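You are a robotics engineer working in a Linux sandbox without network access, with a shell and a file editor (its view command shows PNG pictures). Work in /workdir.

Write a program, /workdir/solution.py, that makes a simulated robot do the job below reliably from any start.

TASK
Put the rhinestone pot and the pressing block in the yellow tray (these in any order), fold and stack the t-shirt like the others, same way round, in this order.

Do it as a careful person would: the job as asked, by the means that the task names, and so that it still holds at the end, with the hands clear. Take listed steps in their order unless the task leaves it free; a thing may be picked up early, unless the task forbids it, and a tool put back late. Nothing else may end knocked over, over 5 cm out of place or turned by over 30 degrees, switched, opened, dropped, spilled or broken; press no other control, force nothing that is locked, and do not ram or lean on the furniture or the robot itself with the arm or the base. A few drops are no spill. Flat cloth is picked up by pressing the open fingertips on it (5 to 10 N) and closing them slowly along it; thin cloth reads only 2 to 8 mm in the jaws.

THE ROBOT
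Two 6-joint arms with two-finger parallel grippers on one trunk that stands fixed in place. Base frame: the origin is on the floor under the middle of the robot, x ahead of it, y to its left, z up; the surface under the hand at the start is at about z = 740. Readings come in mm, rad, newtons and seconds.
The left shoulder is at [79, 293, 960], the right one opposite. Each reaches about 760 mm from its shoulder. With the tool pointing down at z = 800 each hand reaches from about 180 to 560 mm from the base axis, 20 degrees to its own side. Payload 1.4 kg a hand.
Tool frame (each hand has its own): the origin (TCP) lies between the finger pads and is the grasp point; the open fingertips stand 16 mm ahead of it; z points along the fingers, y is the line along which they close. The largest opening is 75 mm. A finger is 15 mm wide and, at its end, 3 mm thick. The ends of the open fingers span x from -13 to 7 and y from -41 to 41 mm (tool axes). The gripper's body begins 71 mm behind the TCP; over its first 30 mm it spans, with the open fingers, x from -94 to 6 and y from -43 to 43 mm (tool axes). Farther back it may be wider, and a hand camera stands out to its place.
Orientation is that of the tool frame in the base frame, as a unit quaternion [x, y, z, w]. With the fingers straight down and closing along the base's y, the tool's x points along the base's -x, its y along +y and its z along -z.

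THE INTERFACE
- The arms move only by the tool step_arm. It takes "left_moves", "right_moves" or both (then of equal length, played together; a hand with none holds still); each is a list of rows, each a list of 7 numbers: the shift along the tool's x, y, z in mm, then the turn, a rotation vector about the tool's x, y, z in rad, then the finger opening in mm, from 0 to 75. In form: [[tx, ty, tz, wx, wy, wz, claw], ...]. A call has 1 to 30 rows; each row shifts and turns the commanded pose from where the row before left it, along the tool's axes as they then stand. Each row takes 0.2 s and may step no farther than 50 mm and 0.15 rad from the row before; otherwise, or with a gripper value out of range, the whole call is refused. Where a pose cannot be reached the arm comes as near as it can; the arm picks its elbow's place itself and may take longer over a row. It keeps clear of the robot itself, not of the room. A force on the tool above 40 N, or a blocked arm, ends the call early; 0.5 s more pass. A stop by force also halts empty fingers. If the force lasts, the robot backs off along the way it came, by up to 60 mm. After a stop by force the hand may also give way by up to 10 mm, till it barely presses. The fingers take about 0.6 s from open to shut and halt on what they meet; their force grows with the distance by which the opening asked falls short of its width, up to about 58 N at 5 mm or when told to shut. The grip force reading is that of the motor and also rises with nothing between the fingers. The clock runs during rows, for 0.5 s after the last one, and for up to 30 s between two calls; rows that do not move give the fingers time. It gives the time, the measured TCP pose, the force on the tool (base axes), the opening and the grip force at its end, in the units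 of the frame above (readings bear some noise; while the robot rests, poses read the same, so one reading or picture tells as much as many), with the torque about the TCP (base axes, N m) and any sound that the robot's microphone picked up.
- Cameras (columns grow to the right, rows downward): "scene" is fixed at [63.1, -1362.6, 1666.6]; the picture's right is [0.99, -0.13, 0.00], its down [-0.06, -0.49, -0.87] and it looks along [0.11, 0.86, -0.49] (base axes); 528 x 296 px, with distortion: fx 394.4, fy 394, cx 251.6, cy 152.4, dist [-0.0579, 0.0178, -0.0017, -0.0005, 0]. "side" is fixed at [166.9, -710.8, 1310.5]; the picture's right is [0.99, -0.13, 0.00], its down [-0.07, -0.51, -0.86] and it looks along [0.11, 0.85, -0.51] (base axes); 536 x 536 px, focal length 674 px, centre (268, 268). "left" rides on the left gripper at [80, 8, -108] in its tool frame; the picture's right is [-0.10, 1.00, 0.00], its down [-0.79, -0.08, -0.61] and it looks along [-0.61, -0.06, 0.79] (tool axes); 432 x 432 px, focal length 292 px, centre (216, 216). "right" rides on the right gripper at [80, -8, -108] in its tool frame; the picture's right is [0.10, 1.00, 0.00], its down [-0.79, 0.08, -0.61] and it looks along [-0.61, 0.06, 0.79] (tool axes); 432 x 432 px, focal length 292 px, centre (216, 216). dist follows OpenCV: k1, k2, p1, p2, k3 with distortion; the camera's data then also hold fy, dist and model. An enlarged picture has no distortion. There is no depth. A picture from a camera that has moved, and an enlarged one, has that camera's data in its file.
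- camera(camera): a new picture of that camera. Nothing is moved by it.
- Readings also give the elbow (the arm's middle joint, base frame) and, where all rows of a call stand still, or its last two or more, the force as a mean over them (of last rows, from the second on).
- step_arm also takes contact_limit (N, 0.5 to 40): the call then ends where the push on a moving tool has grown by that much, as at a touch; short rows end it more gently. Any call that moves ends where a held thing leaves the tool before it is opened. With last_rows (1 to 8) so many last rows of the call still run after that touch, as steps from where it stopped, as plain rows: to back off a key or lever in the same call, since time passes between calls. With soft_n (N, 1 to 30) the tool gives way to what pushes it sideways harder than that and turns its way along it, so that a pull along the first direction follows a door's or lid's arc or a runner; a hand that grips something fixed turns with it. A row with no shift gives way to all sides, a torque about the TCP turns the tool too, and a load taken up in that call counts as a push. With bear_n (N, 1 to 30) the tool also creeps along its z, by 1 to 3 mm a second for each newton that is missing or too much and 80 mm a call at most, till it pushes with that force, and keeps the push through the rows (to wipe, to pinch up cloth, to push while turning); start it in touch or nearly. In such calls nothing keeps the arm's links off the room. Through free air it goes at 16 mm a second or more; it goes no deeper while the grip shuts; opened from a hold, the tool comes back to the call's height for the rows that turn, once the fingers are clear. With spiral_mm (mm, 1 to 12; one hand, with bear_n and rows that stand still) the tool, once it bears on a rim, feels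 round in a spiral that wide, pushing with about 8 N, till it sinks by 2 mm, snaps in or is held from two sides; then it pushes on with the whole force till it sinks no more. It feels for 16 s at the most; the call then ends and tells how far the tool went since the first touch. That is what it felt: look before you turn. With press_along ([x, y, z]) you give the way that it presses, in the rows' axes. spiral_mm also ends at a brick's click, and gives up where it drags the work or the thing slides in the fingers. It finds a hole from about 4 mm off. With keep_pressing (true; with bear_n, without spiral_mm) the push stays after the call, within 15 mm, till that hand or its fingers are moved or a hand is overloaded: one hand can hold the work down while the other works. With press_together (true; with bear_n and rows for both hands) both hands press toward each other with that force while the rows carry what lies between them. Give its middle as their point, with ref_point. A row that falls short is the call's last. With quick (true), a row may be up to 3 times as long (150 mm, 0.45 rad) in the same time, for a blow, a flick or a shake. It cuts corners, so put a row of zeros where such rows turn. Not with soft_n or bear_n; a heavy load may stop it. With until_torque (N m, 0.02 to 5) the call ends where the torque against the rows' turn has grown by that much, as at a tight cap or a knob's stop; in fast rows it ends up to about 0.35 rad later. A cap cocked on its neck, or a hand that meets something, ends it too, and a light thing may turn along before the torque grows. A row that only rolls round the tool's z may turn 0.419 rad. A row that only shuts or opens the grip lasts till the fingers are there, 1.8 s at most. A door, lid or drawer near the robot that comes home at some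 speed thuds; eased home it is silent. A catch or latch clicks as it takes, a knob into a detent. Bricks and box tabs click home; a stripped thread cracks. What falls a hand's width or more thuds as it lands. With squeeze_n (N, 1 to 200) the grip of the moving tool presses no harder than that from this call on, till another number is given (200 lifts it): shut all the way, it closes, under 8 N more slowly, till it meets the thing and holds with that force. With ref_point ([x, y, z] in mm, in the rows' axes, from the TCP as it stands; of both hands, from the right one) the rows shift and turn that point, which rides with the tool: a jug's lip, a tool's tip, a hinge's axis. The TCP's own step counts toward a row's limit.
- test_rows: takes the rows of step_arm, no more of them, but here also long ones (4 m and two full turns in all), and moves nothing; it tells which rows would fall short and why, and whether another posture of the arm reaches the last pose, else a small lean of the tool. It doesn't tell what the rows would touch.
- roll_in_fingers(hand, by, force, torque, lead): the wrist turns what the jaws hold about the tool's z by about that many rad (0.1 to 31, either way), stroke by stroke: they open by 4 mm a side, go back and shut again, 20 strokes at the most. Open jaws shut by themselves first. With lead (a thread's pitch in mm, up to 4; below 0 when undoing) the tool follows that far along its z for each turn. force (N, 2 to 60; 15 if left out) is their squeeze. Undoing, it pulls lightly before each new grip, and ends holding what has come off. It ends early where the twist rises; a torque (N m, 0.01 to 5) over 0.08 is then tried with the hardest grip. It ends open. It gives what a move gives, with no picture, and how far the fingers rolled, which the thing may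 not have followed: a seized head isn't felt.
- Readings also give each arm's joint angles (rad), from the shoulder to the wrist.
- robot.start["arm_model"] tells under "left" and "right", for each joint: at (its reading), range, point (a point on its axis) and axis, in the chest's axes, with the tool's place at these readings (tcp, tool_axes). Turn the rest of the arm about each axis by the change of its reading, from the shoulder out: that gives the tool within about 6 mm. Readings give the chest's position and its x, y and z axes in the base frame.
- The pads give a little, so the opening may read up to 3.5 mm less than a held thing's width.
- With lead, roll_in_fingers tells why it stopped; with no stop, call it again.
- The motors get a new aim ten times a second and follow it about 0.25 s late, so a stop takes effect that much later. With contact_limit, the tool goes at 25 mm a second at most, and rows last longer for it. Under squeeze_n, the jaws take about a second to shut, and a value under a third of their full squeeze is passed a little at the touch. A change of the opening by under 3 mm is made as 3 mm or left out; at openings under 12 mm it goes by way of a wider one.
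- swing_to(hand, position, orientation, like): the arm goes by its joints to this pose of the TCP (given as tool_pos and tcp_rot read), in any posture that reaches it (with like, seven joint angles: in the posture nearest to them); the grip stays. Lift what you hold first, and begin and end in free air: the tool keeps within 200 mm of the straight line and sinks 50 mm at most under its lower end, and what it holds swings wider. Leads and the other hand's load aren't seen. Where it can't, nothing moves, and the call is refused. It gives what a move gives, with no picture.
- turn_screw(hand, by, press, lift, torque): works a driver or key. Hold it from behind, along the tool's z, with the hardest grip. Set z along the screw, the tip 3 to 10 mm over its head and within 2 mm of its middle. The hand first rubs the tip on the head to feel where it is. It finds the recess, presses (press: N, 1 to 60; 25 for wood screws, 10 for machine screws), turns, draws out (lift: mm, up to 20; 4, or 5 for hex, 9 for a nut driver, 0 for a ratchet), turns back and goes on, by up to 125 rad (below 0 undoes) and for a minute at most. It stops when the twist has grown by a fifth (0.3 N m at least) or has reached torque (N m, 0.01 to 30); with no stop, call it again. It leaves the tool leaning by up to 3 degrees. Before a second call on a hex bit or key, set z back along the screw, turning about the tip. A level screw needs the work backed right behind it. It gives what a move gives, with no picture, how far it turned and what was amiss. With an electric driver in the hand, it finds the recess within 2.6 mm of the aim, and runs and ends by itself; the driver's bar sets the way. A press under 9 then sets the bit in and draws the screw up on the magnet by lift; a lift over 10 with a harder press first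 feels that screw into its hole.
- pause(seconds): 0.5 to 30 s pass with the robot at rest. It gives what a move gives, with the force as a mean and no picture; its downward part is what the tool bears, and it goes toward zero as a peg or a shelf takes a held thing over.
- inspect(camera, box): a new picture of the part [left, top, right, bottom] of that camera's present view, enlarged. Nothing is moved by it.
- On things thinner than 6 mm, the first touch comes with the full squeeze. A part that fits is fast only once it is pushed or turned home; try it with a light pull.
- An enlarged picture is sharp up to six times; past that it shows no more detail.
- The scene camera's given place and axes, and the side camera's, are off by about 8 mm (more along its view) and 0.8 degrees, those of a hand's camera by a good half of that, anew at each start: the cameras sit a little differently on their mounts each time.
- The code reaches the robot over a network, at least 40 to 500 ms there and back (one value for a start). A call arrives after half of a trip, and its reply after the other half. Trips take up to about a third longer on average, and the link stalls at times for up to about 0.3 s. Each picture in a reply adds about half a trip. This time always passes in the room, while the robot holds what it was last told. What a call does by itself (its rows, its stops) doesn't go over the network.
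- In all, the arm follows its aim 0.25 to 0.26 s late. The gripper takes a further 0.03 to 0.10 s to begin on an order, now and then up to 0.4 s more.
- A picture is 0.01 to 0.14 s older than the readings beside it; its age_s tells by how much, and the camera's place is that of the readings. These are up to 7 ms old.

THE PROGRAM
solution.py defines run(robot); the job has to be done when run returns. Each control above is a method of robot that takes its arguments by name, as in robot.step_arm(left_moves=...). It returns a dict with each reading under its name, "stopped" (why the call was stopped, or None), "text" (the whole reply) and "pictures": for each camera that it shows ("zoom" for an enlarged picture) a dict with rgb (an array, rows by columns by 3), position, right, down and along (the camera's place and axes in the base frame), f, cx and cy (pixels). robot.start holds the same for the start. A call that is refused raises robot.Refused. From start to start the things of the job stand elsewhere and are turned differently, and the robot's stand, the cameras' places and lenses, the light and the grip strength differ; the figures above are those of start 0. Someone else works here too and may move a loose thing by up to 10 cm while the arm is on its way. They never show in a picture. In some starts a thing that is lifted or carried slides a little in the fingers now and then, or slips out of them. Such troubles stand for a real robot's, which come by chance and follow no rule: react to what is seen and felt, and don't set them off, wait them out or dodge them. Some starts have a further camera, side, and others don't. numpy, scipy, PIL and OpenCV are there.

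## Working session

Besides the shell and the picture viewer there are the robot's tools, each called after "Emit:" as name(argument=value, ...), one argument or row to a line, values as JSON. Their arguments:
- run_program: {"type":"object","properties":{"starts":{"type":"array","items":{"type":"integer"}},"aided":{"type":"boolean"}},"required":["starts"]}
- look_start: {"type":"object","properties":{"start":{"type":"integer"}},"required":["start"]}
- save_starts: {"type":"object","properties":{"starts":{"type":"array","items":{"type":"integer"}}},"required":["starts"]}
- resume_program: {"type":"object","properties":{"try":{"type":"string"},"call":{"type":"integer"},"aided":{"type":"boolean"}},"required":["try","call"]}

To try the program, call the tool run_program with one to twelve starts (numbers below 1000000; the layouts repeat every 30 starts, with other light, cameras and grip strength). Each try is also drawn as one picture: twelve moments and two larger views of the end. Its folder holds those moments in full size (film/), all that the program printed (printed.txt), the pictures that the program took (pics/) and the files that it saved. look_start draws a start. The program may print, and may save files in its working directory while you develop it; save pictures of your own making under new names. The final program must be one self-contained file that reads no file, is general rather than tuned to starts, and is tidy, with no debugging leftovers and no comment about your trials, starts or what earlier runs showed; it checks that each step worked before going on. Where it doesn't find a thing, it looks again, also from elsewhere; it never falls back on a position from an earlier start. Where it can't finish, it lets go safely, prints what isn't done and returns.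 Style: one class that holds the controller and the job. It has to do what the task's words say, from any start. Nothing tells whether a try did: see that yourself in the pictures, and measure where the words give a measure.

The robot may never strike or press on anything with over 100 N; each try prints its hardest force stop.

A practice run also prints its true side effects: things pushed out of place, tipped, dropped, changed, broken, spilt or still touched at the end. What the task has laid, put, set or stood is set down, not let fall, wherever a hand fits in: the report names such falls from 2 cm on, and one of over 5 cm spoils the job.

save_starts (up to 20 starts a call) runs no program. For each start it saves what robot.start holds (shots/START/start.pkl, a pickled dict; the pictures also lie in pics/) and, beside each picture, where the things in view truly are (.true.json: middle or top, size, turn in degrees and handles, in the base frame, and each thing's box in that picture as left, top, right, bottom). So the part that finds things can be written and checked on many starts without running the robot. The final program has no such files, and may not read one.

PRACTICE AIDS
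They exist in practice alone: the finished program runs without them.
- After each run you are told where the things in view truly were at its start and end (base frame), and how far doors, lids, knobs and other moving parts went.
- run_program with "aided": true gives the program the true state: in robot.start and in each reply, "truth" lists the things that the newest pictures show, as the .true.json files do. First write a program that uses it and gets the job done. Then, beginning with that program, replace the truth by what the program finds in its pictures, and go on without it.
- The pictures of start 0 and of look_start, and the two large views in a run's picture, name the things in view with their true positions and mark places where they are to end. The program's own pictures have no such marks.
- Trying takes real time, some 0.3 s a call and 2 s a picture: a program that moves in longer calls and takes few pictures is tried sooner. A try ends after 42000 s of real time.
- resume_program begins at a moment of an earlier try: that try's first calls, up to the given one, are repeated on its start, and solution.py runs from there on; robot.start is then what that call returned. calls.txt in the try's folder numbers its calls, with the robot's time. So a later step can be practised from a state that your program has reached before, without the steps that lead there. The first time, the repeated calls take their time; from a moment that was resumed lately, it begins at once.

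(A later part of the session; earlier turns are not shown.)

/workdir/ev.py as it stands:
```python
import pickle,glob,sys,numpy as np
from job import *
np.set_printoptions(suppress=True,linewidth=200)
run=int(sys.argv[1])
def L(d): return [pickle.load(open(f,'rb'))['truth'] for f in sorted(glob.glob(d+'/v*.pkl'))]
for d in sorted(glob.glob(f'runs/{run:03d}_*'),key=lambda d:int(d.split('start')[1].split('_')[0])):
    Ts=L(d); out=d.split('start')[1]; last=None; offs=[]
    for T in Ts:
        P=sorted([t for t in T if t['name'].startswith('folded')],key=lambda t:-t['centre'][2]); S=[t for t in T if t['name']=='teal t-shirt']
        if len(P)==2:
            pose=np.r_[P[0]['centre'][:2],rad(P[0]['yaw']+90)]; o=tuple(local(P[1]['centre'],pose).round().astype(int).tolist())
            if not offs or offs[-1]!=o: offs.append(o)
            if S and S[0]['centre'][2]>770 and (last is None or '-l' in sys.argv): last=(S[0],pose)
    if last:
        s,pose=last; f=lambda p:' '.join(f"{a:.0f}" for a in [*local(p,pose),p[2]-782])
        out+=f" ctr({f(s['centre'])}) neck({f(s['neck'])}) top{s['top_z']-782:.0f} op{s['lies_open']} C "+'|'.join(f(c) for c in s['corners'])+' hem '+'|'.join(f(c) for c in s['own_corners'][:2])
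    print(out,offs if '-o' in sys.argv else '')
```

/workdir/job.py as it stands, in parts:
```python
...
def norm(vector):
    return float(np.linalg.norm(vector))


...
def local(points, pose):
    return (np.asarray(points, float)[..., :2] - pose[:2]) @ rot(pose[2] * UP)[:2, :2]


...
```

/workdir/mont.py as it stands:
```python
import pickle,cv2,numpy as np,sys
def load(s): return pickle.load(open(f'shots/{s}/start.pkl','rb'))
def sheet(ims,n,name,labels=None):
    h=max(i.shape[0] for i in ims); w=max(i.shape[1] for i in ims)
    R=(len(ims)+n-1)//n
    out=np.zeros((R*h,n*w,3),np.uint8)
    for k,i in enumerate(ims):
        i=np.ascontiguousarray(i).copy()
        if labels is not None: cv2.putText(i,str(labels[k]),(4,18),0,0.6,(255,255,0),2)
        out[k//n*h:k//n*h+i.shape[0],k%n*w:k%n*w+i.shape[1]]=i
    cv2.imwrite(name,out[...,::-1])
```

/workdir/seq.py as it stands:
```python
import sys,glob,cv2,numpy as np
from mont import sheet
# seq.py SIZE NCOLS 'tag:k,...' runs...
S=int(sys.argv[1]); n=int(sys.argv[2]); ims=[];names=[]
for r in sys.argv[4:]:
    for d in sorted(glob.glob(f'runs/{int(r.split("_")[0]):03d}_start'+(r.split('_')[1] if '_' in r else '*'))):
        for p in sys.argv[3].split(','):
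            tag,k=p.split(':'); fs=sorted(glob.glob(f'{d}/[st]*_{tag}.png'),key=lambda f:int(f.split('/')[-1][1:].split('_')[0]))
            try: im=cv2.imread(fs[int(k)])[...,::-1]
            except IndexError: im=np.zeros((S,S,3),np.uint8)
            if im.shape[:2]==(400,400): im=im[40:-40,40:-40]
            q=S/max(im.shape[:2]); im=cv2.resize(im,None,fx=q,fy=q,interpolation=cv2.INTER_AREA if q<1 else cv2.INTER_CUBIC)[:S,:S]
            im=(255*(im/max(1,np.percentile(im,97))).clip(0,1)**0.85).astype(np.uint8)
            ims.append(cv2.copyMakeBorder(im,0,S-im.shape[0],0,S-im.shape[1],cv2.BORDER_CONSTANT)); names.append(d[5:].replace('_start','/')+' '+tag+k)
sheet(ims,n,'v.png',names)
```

```bash
cd /workdir && python ev.py 26; python c10.py 26; grep -E "TROUBLE|MISSED|REFOLD|TEST|bites" runs/026_*/log.txt | sed 's/runs.026_start//; s/.log.txt//' | cut -c1-200; cat runs/026_*/printed.txt; python st.py 26 330 4 'stack:-1'
```

```text
78 ctr(-1 -4 14) neck(103 -13 1) top41 op0.26 C 102 87 12|-101 74 15|-102 -76 21|100 -94 10 hem 95 59 3|78 -50 1 
115 ctr(-11 -1 11) neck(98 -41 8) top34 op0.28 C 65 107 -2|-107 77 23|-109 -81 18|104 -96 4 hem 83 57 5|102 -34 4 
116 ctr(-5 3 12) neck(107 14 1) top30 op0.27 C 96 94 7|-111 79 11|-96 -78 21|101 -86 9 hem 91 42 5|94 -54 6 
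118 ctr(-17 2 12) neck(94 -6 1) top35 op0.29 C 55 115 -11|-122 73 17|-108 -84 24|88 -105 5 hem 73 68 5|84 -56 12 
119 ctr(-24 7 13) neck(85 9 3) top33 op0.26 C 67 108 0|-125 74 18|-106 -80 22|87 -72 9 hem 70 68 18|81 -37 4 
122 ctr(-2 8 12) neck(117 29 -4) top30 op0.31 C 101 118 -2|-105 87 17|-96 -89 18|107 -92 0 hem 84 70 3|76 -50 9 
123 ctr(-7 12 12) neck(113 38 0) top35 op0.31 C 94 124 -5|-114 83 16|-108 -74 21|89 -103 4 hem 84 98 -1|66 -32 7 
126 ctr(-14 7 12) neck(100 2 1) top32 op0.29 C 83 102 7|-121 86 22|-101 -82 28|92 -99 8 hem 71 63 9|78 -48 9 
127 ctr(-16 6 12) neck(95 -18 2) top34 op0.28 C 87 93 11|-118 79 11|-109 -74 15|97 -89 12 hem 72 69 4|84 -59 11 
129 ctr(-18 0 13) neck(100 3 1) top36 op0.28 C 66 107 0|-124 71 19|-115 -77 15|96 -94 8 hem 64 54 3|66 -59 9 
133 ctr(-16 6 13) neck(95 10 1) top36 op0.26 C 87 102 9|-118 81 14|-112 -75 23|89 -81 7 hem 81 58 4|77 -45 5 
140 ctr(-8 7 12) neck(101 5 1) top35 op0.28 C 90 112 -25|-105 74 11|-102 -86 23|90 -87 6 hem 90 112 -25|85 -21 7 
026_start78 44 pile len 212 | near -120 far 122 len 242 | true fold-neck 205 shoulders 181 fold w 149 | packet 224
026_start115 44 pile len 212 | near -118 far 113 len 231 | true fold-neck 210 shoulders 207 fold w 158 | packet 225
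026_start116 44 pile len 212 | near -127 far 116 len 242 | true fold-neck 211 shoulders 180 fold w 157 | packet 224
026_start118 44 pile len 211 | near -123 far 109 len 232 | true fold-neck 209 shoulders 222 fold w 158 | packet 223
026_start119 44 pile len 212 | near -129 far 97 len 226 | true fold-neck 201 shoulders 181 fold w 156 | packet 223
026_start122 44 pile len 213 | near -118 far 118 len 236 | true fold-neck 219 shoulders 210 fold w 177 | packet 235
026_start123 44 pile len 210 | near -118 far 132 len 250 | true fold-neck 227 shoulders 227 fold w 158 | packet 221
026_start126 44 pile len 212 | near -122 far 115 len 237 | true fold-neck 211 shoulders 201 fold w 169 | packet 228
026_start127 44 pile len 212 | near -125 far 112 len 237 | true fold-neck 210 shoulders 182 fold w 154 | packet 225
026_start129 44 pile len 207 | near -125 far 117 len 242 | true fold-neck 219 shoulders 204 fold w 148 | packet 230
026_start133 44 pile len 212 | near -124 far 104 len 228 | true fold-neck 210 shoulders 183 fold w 157 | packet 224
026_start140 44 pile len 213 | near -119 far 111 len 230 | true fold-neck 205 shoulders 199 fold w 160 | packet 222
[ 211. -122.  114.  236.  211.  198.  158.  225.] [ 1.  4.  8.  7.  7. 16.  8.  4.]
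115:   bites [48. 52.] [-61.  60.] skew 6.0
116:   bites [49. 50.] [-59.  56.] skew 4.6
118:   bites [51. 50.] [-68.  64.] skew 3.5
119:   bites [46. 50.] [-60.  59.] skew 5.7
122:   TEST: letting the sleeve go
122:   REFOLD {'left': (np.float64(335.7896331534583), np.float64(188.15606425400946))}
122:   REFOLD {'left': (np.float64(315.5100220490766), np.float64(208.49123354937163))}
122:   REFOLD {'left': (np.float64(312.87444952275786), np.float64(207.5577120795964))}
122:   bites [44. 47.] [-72.  69.] skew 5.5
123:   TEST: letting the sleeve go
123:   REFOLD {'left': (np.float64(313.3060156407845), np.float64(181.93261222895183))}
123:   bites [47. 48.] [-69.  69.] skew 4.5
126:   bites [49. 46.] [-71.  67.] skew 3.0
127:   TROUBLE ['stops so far: 1, the hardest at 40 N', 'stopped in row 18 (right hand): the force on the tool passed its limit at 40 N (the readings are from after the stop); the commanded pose is no
127:   bites [50. 51.] [-59.  56.] skew 4.8
129:   TROUBLE ['left hand out of reach, approached as far as the arm can: row 18 (row 18: the arm would meet the other arm; short by 5.0 mm and 0.0 rad)']
129:   bites [58. 47.] [-64.  51.] skew -1.1
133:   bites [49. 50.] [-61.  59.] skew 4.4
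140:   TEST: letting the sleeve go
140:   REFOLD {'left': (np.float64(327.96686322680006), np.float64(167.39096526769202))}
140:   REFOLD {'left': (np.float64(314.8742654689875), np.float64(193.57576032088915))}
140:   REFOLD {'left': (np.float64(316.15347622684914), np.float64(188.31240244568116))}
140:   bites [50. 50.] [-62.  61.] skew 4.3
78:   bites [47. 48.] [-55.  52.] skew 4.3
```

View /workdir/v.png

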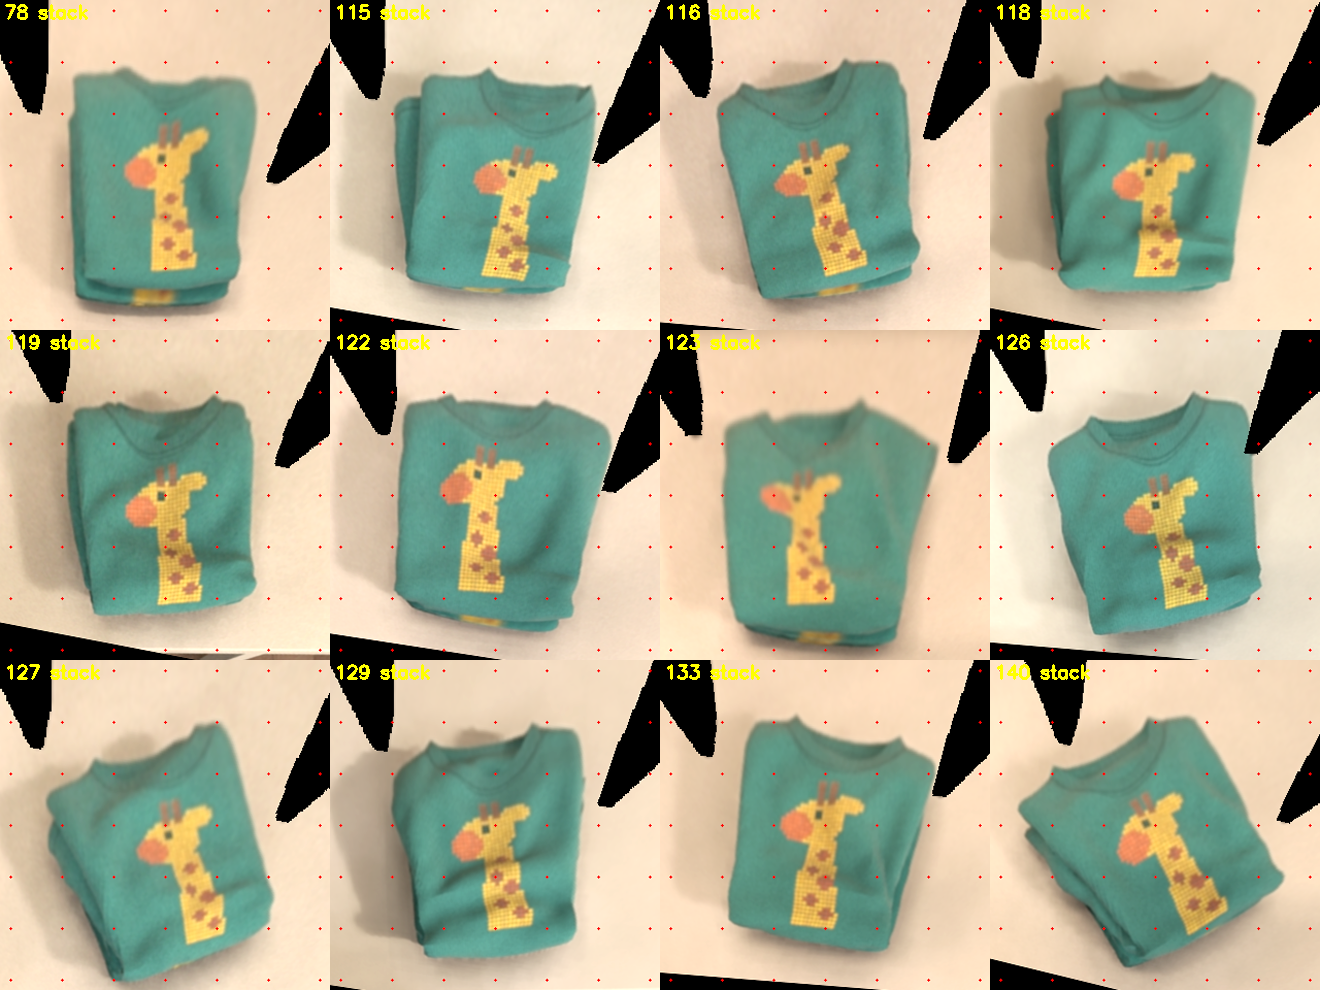

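```bash
cd /workdir && for s in 115 118 119 129; do echo "== $s"; grep -E "WHERE|bites|packet|strip|left \[" runs/026_start$s/log.txt | grep -v -E "TRUTH|MARK" | cut -c1-200; done; python seq.py 250 6 'scan:-1,pack:0,pack:-1,hang:0,lay:1,lay:5' 26_115 26_118 26_119 26_129; cat ev.py
```

```text
== 115
   left [66. 62.] [ 3.0068e+02  2.7340e+01 -4.0000e-02]
   strip [ 3.0694e+02  4.9000e+00 -6.0000e-02] 427 [[87.0, 79.0], [-86.0, -80.0]]
   packet [395.   7.] -8.0 205 [[85.0, 84.0], [-87.0, -82.0]]
   packet [553. -23.] 175.0 226 [[89.0, 90.0], [-90.0, -89.0]]
   packet [552. -27.] 174.0 225 [[89.0, 90.0], [-90.0, -89.0]]
   bites [48. 52.] [-61.  60.] skew 6.0
   WHERE hands 71,295,257 31,172,263 neck 57,182,77 hem 36,267,74 22,213,70 slv 65,273,150 17,163,171
   WHERE hands 109,98,258 131,-28,264 neck 149,-13,79 hem 109,61,80 122,-20,66 slv 128,80,138 137,-37,150
   WHERE hands 107,98,172 126,-30,179 neck 148,-17,-8 hem 105,56,1 125,-20,-18 slv 130,79,52 133,-35,57
   WHERE hands 39,87,159 56,-36,168 neck 125,-20,-11 hem 96,58,1 120,-21,-6 slv 83,73,42 87,-39,48
   WHERE hands -25,75,110 -11,-48,118 neck 123,-23,-1 hem 92,56,5 115,-24,2 slv 55,67,19 55,-46,21
   WHERE hands -82,63,55 -72,-58,50 neck 104,-34,7 hem 84,56,5 103,-32,4 slv 38,65,19 38,-52,12
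   WHERE hands -98,59,23 -87,-61,20 neck 97,-41,8 hem 82,57,5 101,-33,4 slv 33,62,21 37,-54,11
== 118
   left [76. 74.] [ 2.5135e+02  1.0080e+01 -2.0000e-02]
   strip [ 2.6143e+02 -1.4160e+01 -1.0000e-02] 427 [[91.0, 87.0], [-91.0, -88.0]]
   packet [395. -11.] -1.0 209 [[90.0, 86.0], [-92.0, -84.0]]
   packet [548. -16.] 177.0 222 [[92.0, 89.0], [-94.0, -87.0]]
   packet [549. -19.] 176.0 223 [[92.0, 89.0], [-94.0, -87.0]]
   bites [51. 50.] [-68.  64.] skew 3.5
   WHERE hands 89,301,257 54,171,264 neck 58,227,65 hem 48,276,83 36,195,70 slv 65,267,145 50,204,168
   WHERE hands 117,93,264 122,-39,258 neck 128,16,68 hem 96,63,88 105,-53,63 slv 117,29,115 119,-2,155
   WHERE hands 118,94,177 121,-40,179 neck 133,9,-16 hem 95,61,2 104,-49,2 slv 119,21,32 120,-4,71
   WHERE hands 52,88,160 60,-46,168 neck 119,4,-20 hem 89,61,3 100,-51,1 slv 69,11,21 68,-13,57
   WHERE hands -13,79,112 -7,-56,118 neck 120,7,-15 hem 85,62,4 95,-49,5 slv 59,13,5 21,-20,15
   WHERE hands -73,71,55 -67,-63,51 neck 103,0,1 hem 74,67,4 89,-51,11 slv 56,15,7 13,-21,6
   WHERE hands -88,64,26 -85,-66,19 neck 93,-7,2 hem 72,68,5 82,-57,14 slv 50,13,8 12,-22,6
== 119
   left [68. 75.] [2.9072e+02 8.3900e+00 1.0000e-02]
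   strip [ 3.1177e+02 -6.8600e+00 -3.0000e-02] 419 [[87.0, 81.0], [-88.0, -80.0]]
   packet [394. -27.] 3.0 211 [[87.0, 85.0], [-84.0, -88.0]]
   packet [541.  -5.] 180.0 223 [[85.0, 87.0], [-87.0, -84.0]]
   packet [541.  -8.] 179.0 223 [[85.0, 87.0], [-87.0, -84.0]]
   bites [46. 50.] [-60.  59.] skew 5.7
   WHERE hands 66,294,262 40,175,266 neck 48,235,77 hem 40,281,72 18,207,77 slv 57,296,156 30,196,183
   WHERE hands 119,98,259 130,-24,261 neck 125,20,77 hem 105,68,70 117,-16,73 slv 116,88,148 123,-13,178
   WHERE hands 115,98,170 124,-25,181 neck 124,12,-9 hem 93,68,1 112,-29,1 slv 115,82,57 118,-17,96
   WHERE hands 49,91,159 64,-32,168 neck 117,16,-9 hem 83,65,9 111,-27,2 slv 68,78,45 67,-23,80
   WHERE hands -15,80,109 -4,-44,117 neck 112,19,0 hem 78,67,10 100,-30,8 slv 41,73,31 19,-33,36
   WHERE hands -73,65,54 -64,-57,54 neck 89,14,5 hem 69,67,21 85,-31,6 slv 20,69,23 -3,-38,11
   WHERE hands -88,59,28 -81,-59,21 neck 82,8,6 hem 67,66,20 80,-37,5 slv 16,68,21 -5,-39,9
== 129
   left [78. 63.] [2.6505e+02 8.7500e+00 8.0000e-02]
   strip [270.91   5.41   0.  ] 420 [[82.0, 77.0], [-80.0, -79.0]]
   packet [397.  -4.] 4.0 204 [[82.0, 83.0], [-78.0, -87.0]]
   packet [556.  19.] 179.0 230 [[85.0, 83.0], [-79.0, -89.0]]
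   packet [556.  18.] 179.0 230 [[85.0, 83.0], [-79.0, -90.0]]
   bites [58. 47.] [-64.  51.] skew -1.1
   WHERE hands 87,315,250 66,193,256 neck 72,246,45 hem 47,282,75 48,221,71 slv 61,297,132 55,208,105
   WHERE hands 133,91,247 133,-34,258 neck 127,1,48 hem 90,40,78 98,-41,69 slv 114,40,103 120,-32,110
   WHERE hands 128,89,166 131,-34,179 neck 126,-1,-33 hem 89,46,1 97,-44,1 slv 114,40,20 116,-29,25
   WHERE hands 63,87,152 68,-34,166 neck 123,0,-30 hem 89,46,1 94,-41,7 slv 88,41,17 86,-27,16
   WHERE hands -5,80,102 -1,-40,115 neck 121,0,-19 hem 85,44,6 78,-53,12 slv 72,37,13 65,-29,3
   WHERE hands -65,73,47 -62,-48,50 neck 109,3,1 hem 66,52,3 67,-56,9 slv 53,43,12 54,-26,3
   WHERE hands -83,68,19 -80,-49,16 neck 98,2,1 hem 64,53,3 63,-58,9 slv 49,44,12 52,-26,5
import pickle,glob,sys,numpy as np
from job import *
np.set_printoptions(suppress=True,linewidth=200)
run=int(sys.argv[1])
def L(d): return [pickle.load(open(f,'rb'))['truth'] for f in sorted(glob.glob(d+'/v*.pkl'))]
for d in sorted(glob.glob(f'runs/{run:03d}_*'),key=lambda d:int(d.split('start')[1].split('_')[0])):
    Ts=L(d); out=d.split('start')[1]; last=None; offs=[]
    for T in Ts:
        P=sorted([t for t in T if t['name'].startswith('folded')],key=lambda t:-t['centre'][2]); S=[t for t in T if t['name']=='teal t-shirt']
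        if len(P)==2:
            pose=np.r_[P[0]['centre'][:2],rad(P[0]['yaw']+90)]; o=tuple(local(P[1]['centre'],pose).round().astype(int).tolist())
            if not offs or offs[-1]!=o: offs.append(o)
            if S and S[0]['centre'][2]>770 and (last is None or '-l' in sys.argv): last=(S[0],pose)
    if last:
        s,pose=last; f=lambda p:' '.join(f"{a:.0f}" for a in [*local(p,pose),p[2]-782])
        out+=f" ctr({f(s['centre'])}) neck({f(s['neck'])}) top{s['top_z']-782:.0f} op{s['lies_open']} C "+'|'.join(f(c) for c in s['corners'])+' hem '+'|'.join(f(c) for c in s['own_corners'][:2])
    print(out,offs if '-o' in sys.argv else '')
```

View /workdir/v.png

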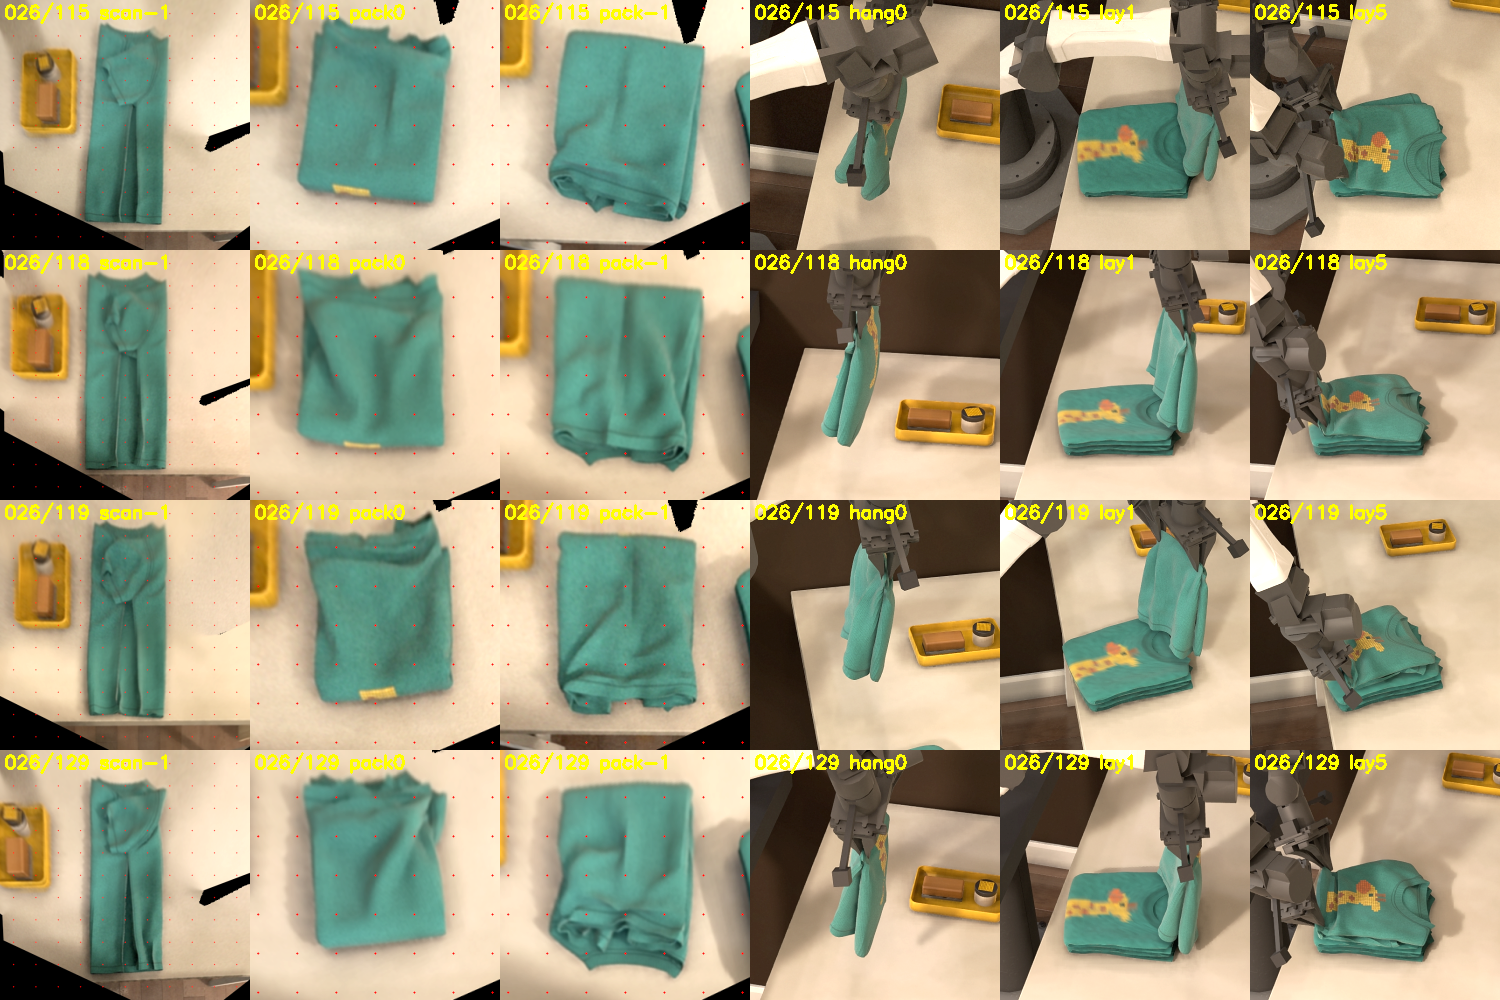

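```bash
cd /workdir && cat > c12.py <<'E'
import glob,re,sys,pickle,numpy as np
from job import *
np.set_printoptions(suppress=True,linewidth=220)
num=lambda s:[float(x) for x in re.findall(r'-?\d+\.?\d*(?:e[+-]?\d+)?',s)]
R=[]
print('start  left(h,s) | strip: neck hem w | dAng | pack0: neck hem | pack-1: neck hem | hang neck hem | end neck hem')
for run in sys.argv[1:]:
  for d in sorted(glob.glob(f'runs/{int(run):03d}_*')):
    L=open(d+'/log.txt').read().split('\n')
    if any('TEST' in l or 'REFOLD' in l for l in L): continue
    fs=sorted(glob.glob(d+'/[vt]*'),key=lambda f:int(f.split('/')[-1][1:].split('_')[0]))
    tr={}; last=None
    for f in fs:
        if f.endswith('.pkl'):
            S=[t for t in pickle.load(open(f,'rb'))['truth'] if t['name']=='teal t-shirt']
            if S: last=S[0]
        else: tr.setdefault(f.split('_')[-1][:-4],[]).append(last)
    left=num([l for l in L if l.startswith('   left [')][0])[:2]
    st=num([l for l in L if l.startswith('   strip')][-1]); sp=np.array(st[:3])
    P=[num(l.split('neck')[0]) for l in L if l.startswith('   packet')]; pp=[np.r_[p[:2],rad(p[2])] for p in P]
    v=lambda S,pose:(local(S['neck'],pose)[1],np.mean([local(c,pose)[1] for c in S['own_corners'][:2]]))
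    W=[num(l) for l in L if 'WHERE' in l]; w=W[1]; mid=(w[1]+w[4])/2; e=W[-1]
    a=v(tr['scan'][-1],sp); b=v(tr['pack'][0],pp[0]); c=v(tr['pack'][-1],pp[-1])
    r=[*left,*a,st[5]-st[7],np.degrees(pp[0][2]-sp[2]),*b,*c,-(w[7]-mid),-((w[10]+w[13])/2-mid),-e[7],-(e[10]+e[13])/2]
    R.append(r); print(d[5:].ljust(13),np.round(r).astype(int))
R=np.array(R); print(' '*13,R.mean(0).round(),'\n',' '*12,R.std(0).round())
print(np.corrcoef(R.T)[-2].round(2))
E
python c12.py 23 25 26
```

```text
start  left(h,s) | strip: neck hem w | dAng | pack0: neck hem | pack-1: neck hem | hang neck hem | end neck hem
023_start60   [ 85  70   2  -5 161   1   6 -11  20   1  30  24   6   2]
023_start61   [ 78  76   1  -3 171  -1   5   5  -4  -6   8   4   5 -12]
023_start63   [ 82  74 -21  -4 164  -2 -11 -12   8   7  25  32   4  14]
023_start64   [ 85  67   2  -1 161  -2  10  -2  11  -3  34  19   3  -2]
023_start65   [ 71  82  -1  -5 172  -1  -1   1   3   4  11  -2   0 -24]
023_start68   [ 78  74   2  -3 167  -3   5   7  -4  -2   6  -7   7 -14]
023_start69   [ 70  71   1 -10 188  -1   7 -13  19  -3  37  38  11   8]
023_start70   [ 77  66   0  -9 157   0   9  -6  15  -1  18  16  -1  -4]
023_start78   [ 66  72  -7 -14 160   0  -5 -11  18   9   5  18 -33  -8]
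023_start79   [ 83  73 -10  -3 159  -3  -3 -11  14   6  34  40 -11   8]
023_start86   [ 87  66   5   5 160   2  -2   3   3   6  26  16   6   0]
023_start88   [ 70  80  21   0 180   0  16  -1   9  -9  19   8  10 -10]
025_start101  [ 71  89  -8 -12 173  -4  -7  16  -7  16  12  26  -1  22]
025_start103  [ 80  75   2  -6 171  -2   9   7   4   0   9  15 -11 -10]
025_start104  [ 70  80  -5  -5 164   5  -2   0   4   2   2  17 -15  -2]
025_start110  [ 70  65  10  -6 152  -1  21  -3  10 -15  34  17  21   6]
025_start111  [ 85  64   4   0 152   0   0  -1   5   3  28   8  10 -34]
025_start112  [ 82  64  15   2 151   2  15   9  13   6  -7 -16   3 -11]
025_start70   [ 79  70   6   0 162   5  11   3  16   7  16  17   6   4]
025_start78   [ 70  75 -13 -25 167  -5  -1 -12  25  15   4   0  11  -2]
025_start79   [ 76  80 -11  -5 162   3 -14  -7   1   6  28  16  -4 -10]
025_start96   [ 71  77  -2 -13 171   1  -3  16   7  25   7  10  -5   6]
025_start97   [ 68  88   0  -8 164  -4  -1  -6   2  -1  16  18  -7  -3]
026_start115  [ 66  62  19  -9 159  -5  33  -5  21 -18  48  14  41 -12]
026_start116  [ 81  73  -6   0 160  -3   6   7   2  -1   8  20 -14   6]
026_start118  [ 76  74  15  -1 175   0  15   4  13   2  11  22   7  -6]
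026_start119  [ 68  75   3  -6 161   5  -2  -1   2   2  17  11  -8 -14]
026_start126  [ 74  84   1  -5 179  -3   4   7  12  12  17  26   0  -6]
026_start127  [ 63  75  11   0 167   0  12  -2  11  -4  25  14  21  -4]
026_start129  [ 78  63  -2 -11 156   4   0 -11  17   0  28  29  -2   2]
026_start133  [ 74  81  -2   0 170   4   3  14  -2   4  11  17 -10  -7]
026_start78   [ 67  71 -13 -15 157  -4 -14 -10  10  15  27  10  14  -4]
              [ 75.  74.   1.  -6. 165.  -0.   4.  -1.   9.   3.  18.  16.   2.  -4.] 
              [ 7.  7.  9.  6.  8.  3. 10.  8.  8.  8. 12. 12. 13. 11.]
[-0.13 -0.38  0.47  0.02 -0.02 -0.29  0.54 -0.13  0.28 -0.44  0.54 -0.16  1.   -0.08]
```

```bash
cd /workdir && grep -n -E "CREASE = |crease=|crease\"" old/job_0*.py runs/02[2-6]_start78/solution.py runs/019_*/solution.py | cut -c1-170 | sort -u -t: -k3 | head -12; for r in 19 22 23; do echo run $r; python ev.py $r | cut -c1-150; done; grep -h "Dev.V" runs/022_start78/solution.py runs/023_start78/solution.py $(ls -d runs/019_* | head -1)/solution.py
```

```text
runs/022_start78/solution.py:1158:    Dev.V=dict(inset=22,bite=42,hem=426,sweep=(5,9,13)[k%3],crease=np.array([(95.,88.)[k//6],88.]),path=(P0,P1)[k%2])
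old/job_017.py:58:CREASE = np.array([91.0, 86.0])
old/job_025.py:62:CREASE = np.array([94.0, 86.0])
old/job_018.py:60:CREASE = np.array([95.0, 86.0])
old/job_023.py:62:CREASE = np.array([96.0, 87.0])
old/job_024.py:62:CREASE = np.array([98.0, 84.0])
run 19
30 ctr(-4 -33 22) neck(58 -90 24) top69 op0.25 C 75 106 8|-91 10 21|-4 -127 -1|122 -70 5 hem 76 99 -1|95 -14 4 
32 ctr(7 -20 17) neck(121 -7 0) top46 op0.24 C 111 58 7|-78 37 23|-47 -109 -35|123 -85 17 hem -39 -101 -40|108 -27 14 
33 
36 ctr(39 -5 15) neck(109 -10 23) top51 op0.22 C 160 44 -26|-33 83 7|-39 -91 10|149 -59 -12 hem 159 2 -5|130 -2 18 
37 ctr(7 -19 21) neck(95 -21 20) top53 op0.2 C 101 53 6|-47 69 17|-79 -93 29|118 -86 15 hem -49 -95 3|103 -33 35 
38 ctr(27 -5 16) neck(103 -25 16) top48 op0.23 C 135 75 4|-50 77 8|-61 -86 3|140 -64 12 hem 121 9 17|125 -14 21 
41 ctr(3 26 19) neck(111 -1 2) top51 op0.24 C 123 70 11|-73 123 -25|-60 -54 23|109 -68 13 hem 113 35 2|-77 101 -40 
44 ctr(-5 30 8) neck(110 8 1) top44 op0.32 C -54 195 -32|-128 69 15|84 -77 11|128 57 12 hem -4 174 -35|19 133 -29 
45 ctr(9 0 16) neck(88 2 15) top44 op0.26 C 126 79 11|-53 88 2|-82 -88 9|126 -83 11 hem 130 30 6|111 -25 22 
46 ctr(22 -14 20) neck(117 -25 26) top51 op0.2 C 104 68 5|-49 62 13|-52 -105 15|117 -82 22 hem 22 -2 1|124 2 15 
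47 ctr(7 -14 23) neck(128 4 7) top63 op0.22 C 126 70 3|-92 5 50|-66 -84 29|121 -80 5 hem 42 -34 4|81 -44 1 
50 ctr(7 -26 18) neck(76 -68 22) top69 op0.24 C 78 89 2|-101 17 16|-31 -124 -4|139 -36 -19 hem 67 22 18|124 21 1 
run 22
62 ctr(-19 5 19) neck(95 8 3) top46 op0.26 C 93 96 3|-105 80 19|-112 -79 17|69 -86 5 hem 62 42 5|31 -65 6 
63 ctr(-36 -1 15) neck(39 -2 15) top43 op0.27 C 80 78 13|-115 65 5|-123 -75 22|92 -107 5 hem 95 36 5|98 -88 6 
66 ctr(-20 -3 14) neck(97 -24 1) top36 op0.28 C 95 78 8|-114 83 17|-117 -83 18|89 -102 5 hem 56 45 7|69 -50 1 
67 ctr(-21 -4 15) neck(106 1 1) top37 op0.29 C 97 82 2|-119 72 18|-109 -78 35|99 -90 4 hem 44 44 3|51 -62 7 
71 ctr(-5 -8 12) neck(108 -29 1) top34 op0.3 C 111 70 8|-106 79 15|-107 -79 24|86 -117 -7 hem 89 59 3|80 -66 10 
72 ctr(-42 2 16) neck(58 -32 1) top38 op0.25 C 74 74 3|-133 73 18|-137 -72 26|57 -98 5 hem 36 53 7|38 -48 3 
75 ctr(-15 1 13) neck(105 14 1) top32 op0.31 C 91 104 5|-124 77 10|-107 -81 19|95 -108 2 hem 57 73 4|62 -73 6 
76 ctr(-29 -2 15) neck(87 -37 1) top38 op0.28 C 92 71 12|-110 87 21|-131 -80 23|93 -93 -1 hem 49 44 5|59 -59 11 
78 ctr(5 1 11) neck(122 -50 -9) top35 op0.33 C 111 115 -7|-85 77 6|-107 -76 20|96 -120 -11 hem 68 98 -27|61 -78 6 
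85 ctr(-13 -0 16) neck(113 -18 1) top38 op0.3 C 110 84 4|-109 80 17|-119 -73 25|93 -96 -9 hem 68 58 9|54 -63 9 
86 ctr(-23 -1 13) neck(111 -9 1) top40 op0.3 C 100 91 5|-116 77 17|-118 -78 6|93 -110 3 hem 38 33 4|33 -67 4 
89 ctr(-12 1 15) neck(111 -25 1) top42 op0.29 C 119 66 6|-104 74 14|-120 -65 22|92 -103 4 hem 73 72 9|44 -42 1 
run 23
60 ctr(-3 5 12) neck(121 -7 -15) top36 op0.32 C 112 99 -3|-106 79 10|-99 -79 14|114 -98 -13 hem 41 78 3|68 -80 8 
61 ctr(-18 3 15) neck(109 -6 1) top39 op0.3 C 102 95 8|-119 82 22|-118 -77 20|95 -97 7 hem 46 64 5|42 -42 3 
63 ctr(-7 0 11) neck(120 -7 -2) top34 op0.32 C 106 103 7|-110 80 18|-108 -79 20|99 -107 -3 hem 67 69 4|56 -100 10 
64 ctr(-13 2 13) neck(113 -4 1) top34 op0.3 C 107 88 6|-119 75 12|-106 -76 24|99 -103 -2 hem 53 70 11|62 -67 6 
65 ctr(1 4 11) neck(119 0 -5) top34 op0.31 C 95 119 -1|-106 73 8|-108 -78 14|101 -108 -3 hem 86 86 2|79 -38 5 
68 ctr(-21 1 14) neck(114 -8 1) top36 op0.3 C 101 91 3|-118 76 25|-114 -78 20|101 -98 -1 hem 36 53 5|42 -26 3 
69 ctr(-16 1 13) neck(113 -13 1) top37 op0.32 C 101 98 5|-114 88 21|-112 -78 29|97 -113 -5 hem 44 41 9|50 -58 4 
70 ctr(-30 -0 14) neck(98 1 1) top42 op0.28 C 78 100 1|-137 63 16|-114 -87 22|93 -90 7 hem 27 49 4|50 -40 4 
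78 ctr(-31 11 16) neck(84 39 1) top40 op0.25 C 83 94 1|-133 66 20|-109 -78 24|105 -37 5 hem 31 40 1|74 -27 12 
79 ctr(-38 4 14) neck(90 12 1) top42 op0.28 C 77 91 7|-141 68 10|-120 -75 35|86 -86 1 hem 23 50 2|36 -63 4 
86 ctr(-15 2 13) neck(111 -9 1) top36 op0.28 C 96 100 2|-115 76 20|-113 -83 24|103 -89 -1 hem 56 53 3|63 -53 4 
88 ctr(-16 5 13) neck(111 -11 1) top34 op0.31 C 96 98 7|-119 81 17|-109 -78 16|94 -111 -6 hem 40 64 4|73 -47 5 
    Dev.V=dict(inset=22,bite=42,hem=426,sweep=(5,9,13)[k%3],crease=np.array([(95.,88.)[k//6],88.]),path=(P0,P1)[k%2])
    d=Dev(robot); d.note({a:b for a,b in Dev.V.items() if a!='path'},'P',k%2)
    Dev.V=dict(inset=24,bite=(42,48)[k%2],taut=(2,6)[k//2%2],tol=5,over=4,z=(8,12,6)[k%3],push=(4.,2.,6.)[k%3])
    d=Dev(robot); d.note(Dev.V)
    Dev.V=dict(bite=(42,52)[k%2],pitch=(0,20)[k//2%2],hem=432)
    d=Dev(robot); d.note(Dev.V)
```

```bash
cd /workdir && python - <<'E'
import pickle,glob
for s in (118,115):
    f=sorted(glob.glob(f'runs/026_start{s}/v*.pkl'))[-1]
    for t in pickle.load(open(f,'rb'))['truth']:
        if 'shirt' in t['name']: print(t)
E
python - <<'E'
import cv2,numpy as np
ims=[cv2.imread(f'/workdir/runs/026_start{s}/film.png')[520:1000] for s in (118,115)]
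cv2.imwrite('/workdir/v.png',np.vstack(ims))
E
```

```text
{'name': 'teal t-shirt', 'centre': [405.0, -516.0, 794.0], 'corners': [[504.0, -428.0, 790.0], [302.0, -440.0, 800.0], [309.0, -598.0, 805.0], [505.0, -628.0, 787.0]], 'top_z': 818.0, 'own_corners': [[497.0, -454.0, 786.0], [503.0, -578.0, 794.0], [473.0, -507.0, 790.0], [433.0, -541.0, 788.0]], 'lies_open': 0.28, 'neck': [515.0, -529.0, 783.0]}
{'name': 'folded teal t-shirt', 'centre': [422.0, -518.0, 771.0], 'size': [189.0, 229.0, 21.0], 'yaw': -93.0, 'tilt': 0, 'foot_top_z': [761.0, 782.0]}
{'name': 'folded teal t-shirt', 'centre': [432.0, -518.0, 750.0], 'size': [189.0, 229.0, 21.0], 'yaw': -92.0, 'tilt': 0, 'foot_top_z': [738.0, 762.0]}
{'name': 'teal t-shirt', 'centre': [450.0, -513.0, 793.0], 'corners': [[531.0, -410.0, 782.0], [358.0, -430.0, 805.0], [348.0, -589.0, 800.0], [560.0, -615.0, 786.0]], 'top_z': 816.0, 'own_corners': [[547.0, -461.0, 786.0], [561.0, -553.0, 786.0], [497.0, -453.0, 803.0], [496.0, -571.0, 793.0]], 'lies_open': 0.28, 'neck': [557.0, -560.0, 790.0]}
{'name': 'folded teal t-shirt', 'centre': [462.0, -513.0, 771.0], 'size': [189.0, 229.0, 21.0], 'yaw': -93.0, 'tilt': 0, 'foot_top_z': [761.0, 782.0]}
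{'name': 'folded teal t-shirt', 'centre': [472.0, -516.0, 750.0], 'size': [189.0, 229.0, 21.0], 'yaw': -93.0, 'tilt': 0, 'foot_top_z': [738.0, 762.0]}
```

View /workdir/v.png

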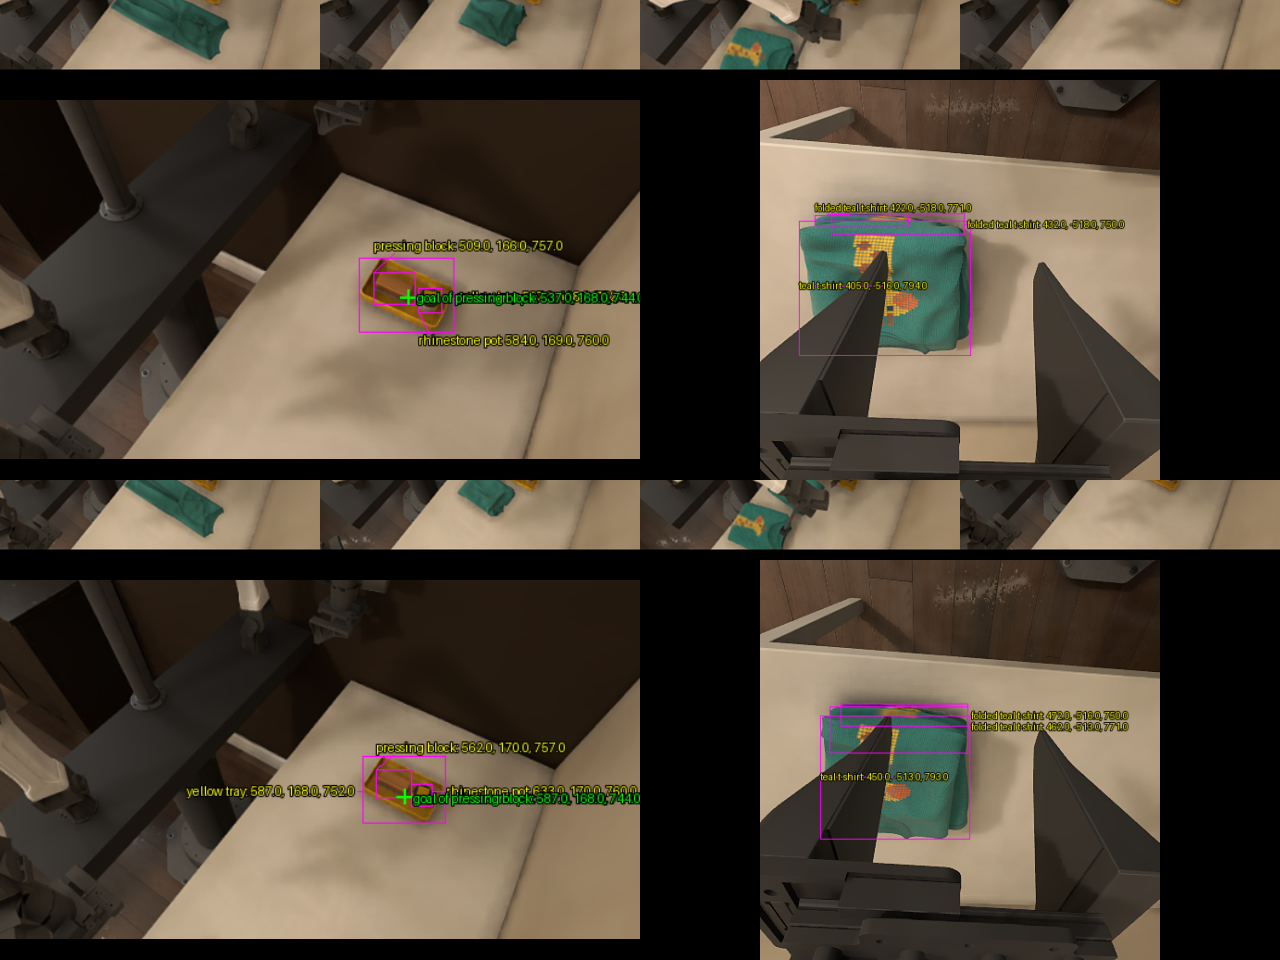

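```bash
cd /workdir && python ev.py 26 -l | cut -c1-150; python ev.py 25 -l | cut -c1-150; cat > c13.py <<'E'
import glob,re,sys,pickle,numpy as np
from job import *
np.set_printoptions(suppress=True,linewidth=220)
num=lambda s:[float(x) for x in re.findall(r'-?\d+\.?\d*(?:e[+-]?\d+)?',s)]
R=[]
for run in sys.argv[1:]:
  for d in sorted(glob.glob(f'runs/{int(run):03d}_*')):
    L=open(d+'/log.txt').read().split('\n')
    if any('TEST' in l or 'REFOLD' in l for l in L): continue
    fs=sorted(glob.glob(d+'/[vt]*'),key=lambda f:int(f.split('/')[-1][1:].split('_')[0]))
    tr={}; last=None
    for f in fs:
        if f.endswith('.pkl'):
            S=[t for t in pickle.load(open(f,'rb'))['truth'] if t['name']=='teal t-shirt']
            if S: last=S[0]
        else: tr.setdefault(f.split('_')[-1][:-4],[]).append(last)
    sep=lambda S:[norm(np.subtract(*S['own_corners'][:2])[:2]),norm(np.subtract(*S['own_corners'][2:])[:2])]
    W=[num(l) for l in L if 'WHERE' in l]
    r=[*sep(tr['scan'][-1]),*sep(tr['pack'][0]),*sep(tr['pack'][-1]),W[1][10]-W[1][13],W[1][16]-W[1][19],*sep(last)]
    R.append(r)
R=np.array(R); print('hem/sleeve separation: strip, pack0, pack-1, hang, end\n',R.mean(0).round(),'\n',R.std(0).round())
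E
python c13.py 25 26
```

```text
78 ctr(-1 -5 14) neck(103 -15 1) top41 op0.26 C -100 72 15|-103 -78 21|101 -95 10|103 86 12 hem 95 58 3|78 -52 1 
115 ctr(-12 -1 11) neck(97 -42 8) top34 op0.28 C 64 106 0|-108 77 23|-110 -82 18|103 -97 4 hem 82 56 4|101 -35 4 
116 ctr(-7 3 12) neck(107 13 1) top31 op0.27 C 94 94 6|-112 77 11|-97 -78 21|101 -87 9 hem 90 41 5|93 -55 6 
118 ctr(-17 1 12) neck(93 -6 1) top36 op0.28 C 77 94 8|-124 72 18|-109 -86 23|89 -106 5 hem 72 68 4|84 -56 12 
119 ctr(-24 7 13) neck(86 9 2) top33 op0.26 C 68 106 0|-125 75 19|-107 -80 22|87 -72 9 hem 71 66 15|82 -38 4 
122 ctr(-1 7 12) neck(118 26 -4) top29 op0.3 C -103 88 18|-98 -88 17|107 -95 0|100 114 -4 hem 85 64 4|76 -52 9 
123 ctr(-7 12 12) neck(114 36 1) top35 op0.31 C 94 121 -4|-113 85 18|-108 -74 22|89 -104 4 hem 87 93 2|66 -33 7 
126 ctr(-15 6 12) neck(99 1 1) top33 op0.29 C 81 102 7|-121 87 23|-102 -82 27|92 -99 8 hem 71 63 9|76 -49 9 
127 ctr(-16 6 12) neck(95 -18 1) top34 op0.28 C 80 98 4|-117 81 12|-109 -75 15|96 -89 12 hem 72 70 4|84 -58 11 
129 ctr(-18 0 13) neck(100 3 1) top36 op0.28 C 70 99 1|-124 70 19|-113 -78 15|97 -94 8 hem 65 54 3|66 -59 9 
133 ctr(-17 7 13) neck(95 10 1) top36 op0.26 C -119 82 14|-113 -75 23|89 -81 8|87 101 8 hem 81 58 3|77 -45 5 
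140 ctr(-8 6 12) neck(101 3 1) top34 op0.28 C 86 114 -29|-104 75 12|-106 -83 15|90 -89 6 hem 86 114 -29|84 -22 7 
70 ctr(-11 0 13) neck(111 -5 1) top34 op0.3 C 96 95 7|-119 76 15|-100 -79 12|100 -106 3 hem 59 51 4|81 -59 8 
78 ctr(-34 -1 15) neck(72 -12 3) top45 op0.25 C 36 98 8|-124 70 36|-113 -85 16|85 -81 7 hem 37 42 6|69 -37 12 
79 ctr(-22 2 13) neck(91 5 1) top33 op0.26 C 84 95 8|-125 75 11|-110 -77 28|86 -86 13 hem 72 48 6|70 -29 5 
92 ctr(-37 8 14) neck(80 4 1) top45 op0.29 C -125 89 10|-118 -87 26|60 -95 7|81 95 11 hem 68 70 8|37 -53 11 
96 ctr(-18 3 13) neck(95 9 1) top35 op0.28 C 82 99 11|-116 84 21|-107 -78 23|97 -79 4 hem 74 53 7|64 -64 12 
97 ctr(2 5 13) neck(115 8 -2) top36 op0.29 C 105 99 4|-104 85 16|-95 -73 17|108 -83 5 hem 86 70 3|99 -62 7 
101 ctr(-7 -6 15) neck(101 1 7) top34 op0.26 C 95 81 12|-106 73 13|-101 -77 21|97 -99 14 hem 91 27 14|82 -72 5 
103 ctr(-15 7 12) neck(100 14 1) top31 op0.28 C -126 73 13|-105 -84 21|98 -87 4|75 112 1 hem 66 69 3|68 -50 15 
104 ctr(-7 2 12) neck(107 15 1) top31 op0.28 C 85 103 2|-117 74 9|-102 -83 21|104 -94 4 hem 78 59 4|79 -57 5 
110 ctr(-17 -1 16) neck(98 -12 1) top38 op0.26 C 94 75 16|-120 72 18|-109 -77 26|99 -94 6 hem 56 35 5|71 -44 10 
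111 ctr(-4 9 14) neck(112 -10 1) top37 op0.27 C -100 79 14|-102 -77 17|106 -80 5|101 99 7 hem 84 103 0|90 -34 4 
112 ctr(-12 0 13) neck(104 -3 1) top35 op0.27 C 85 96 8|-117 66 22|-102 -86 17|106 -85 6 hem 74 56 4|76 -34 8 
hem/sleeve separation: strip, pack0, pack-1, hang, end
 [ 36.  99.  37. 103.  35. 103.  83.  90. 107.  92.] 
 [ 8. 19. 12. 19. 11. 19. 13. 23. 17. 19.]
```

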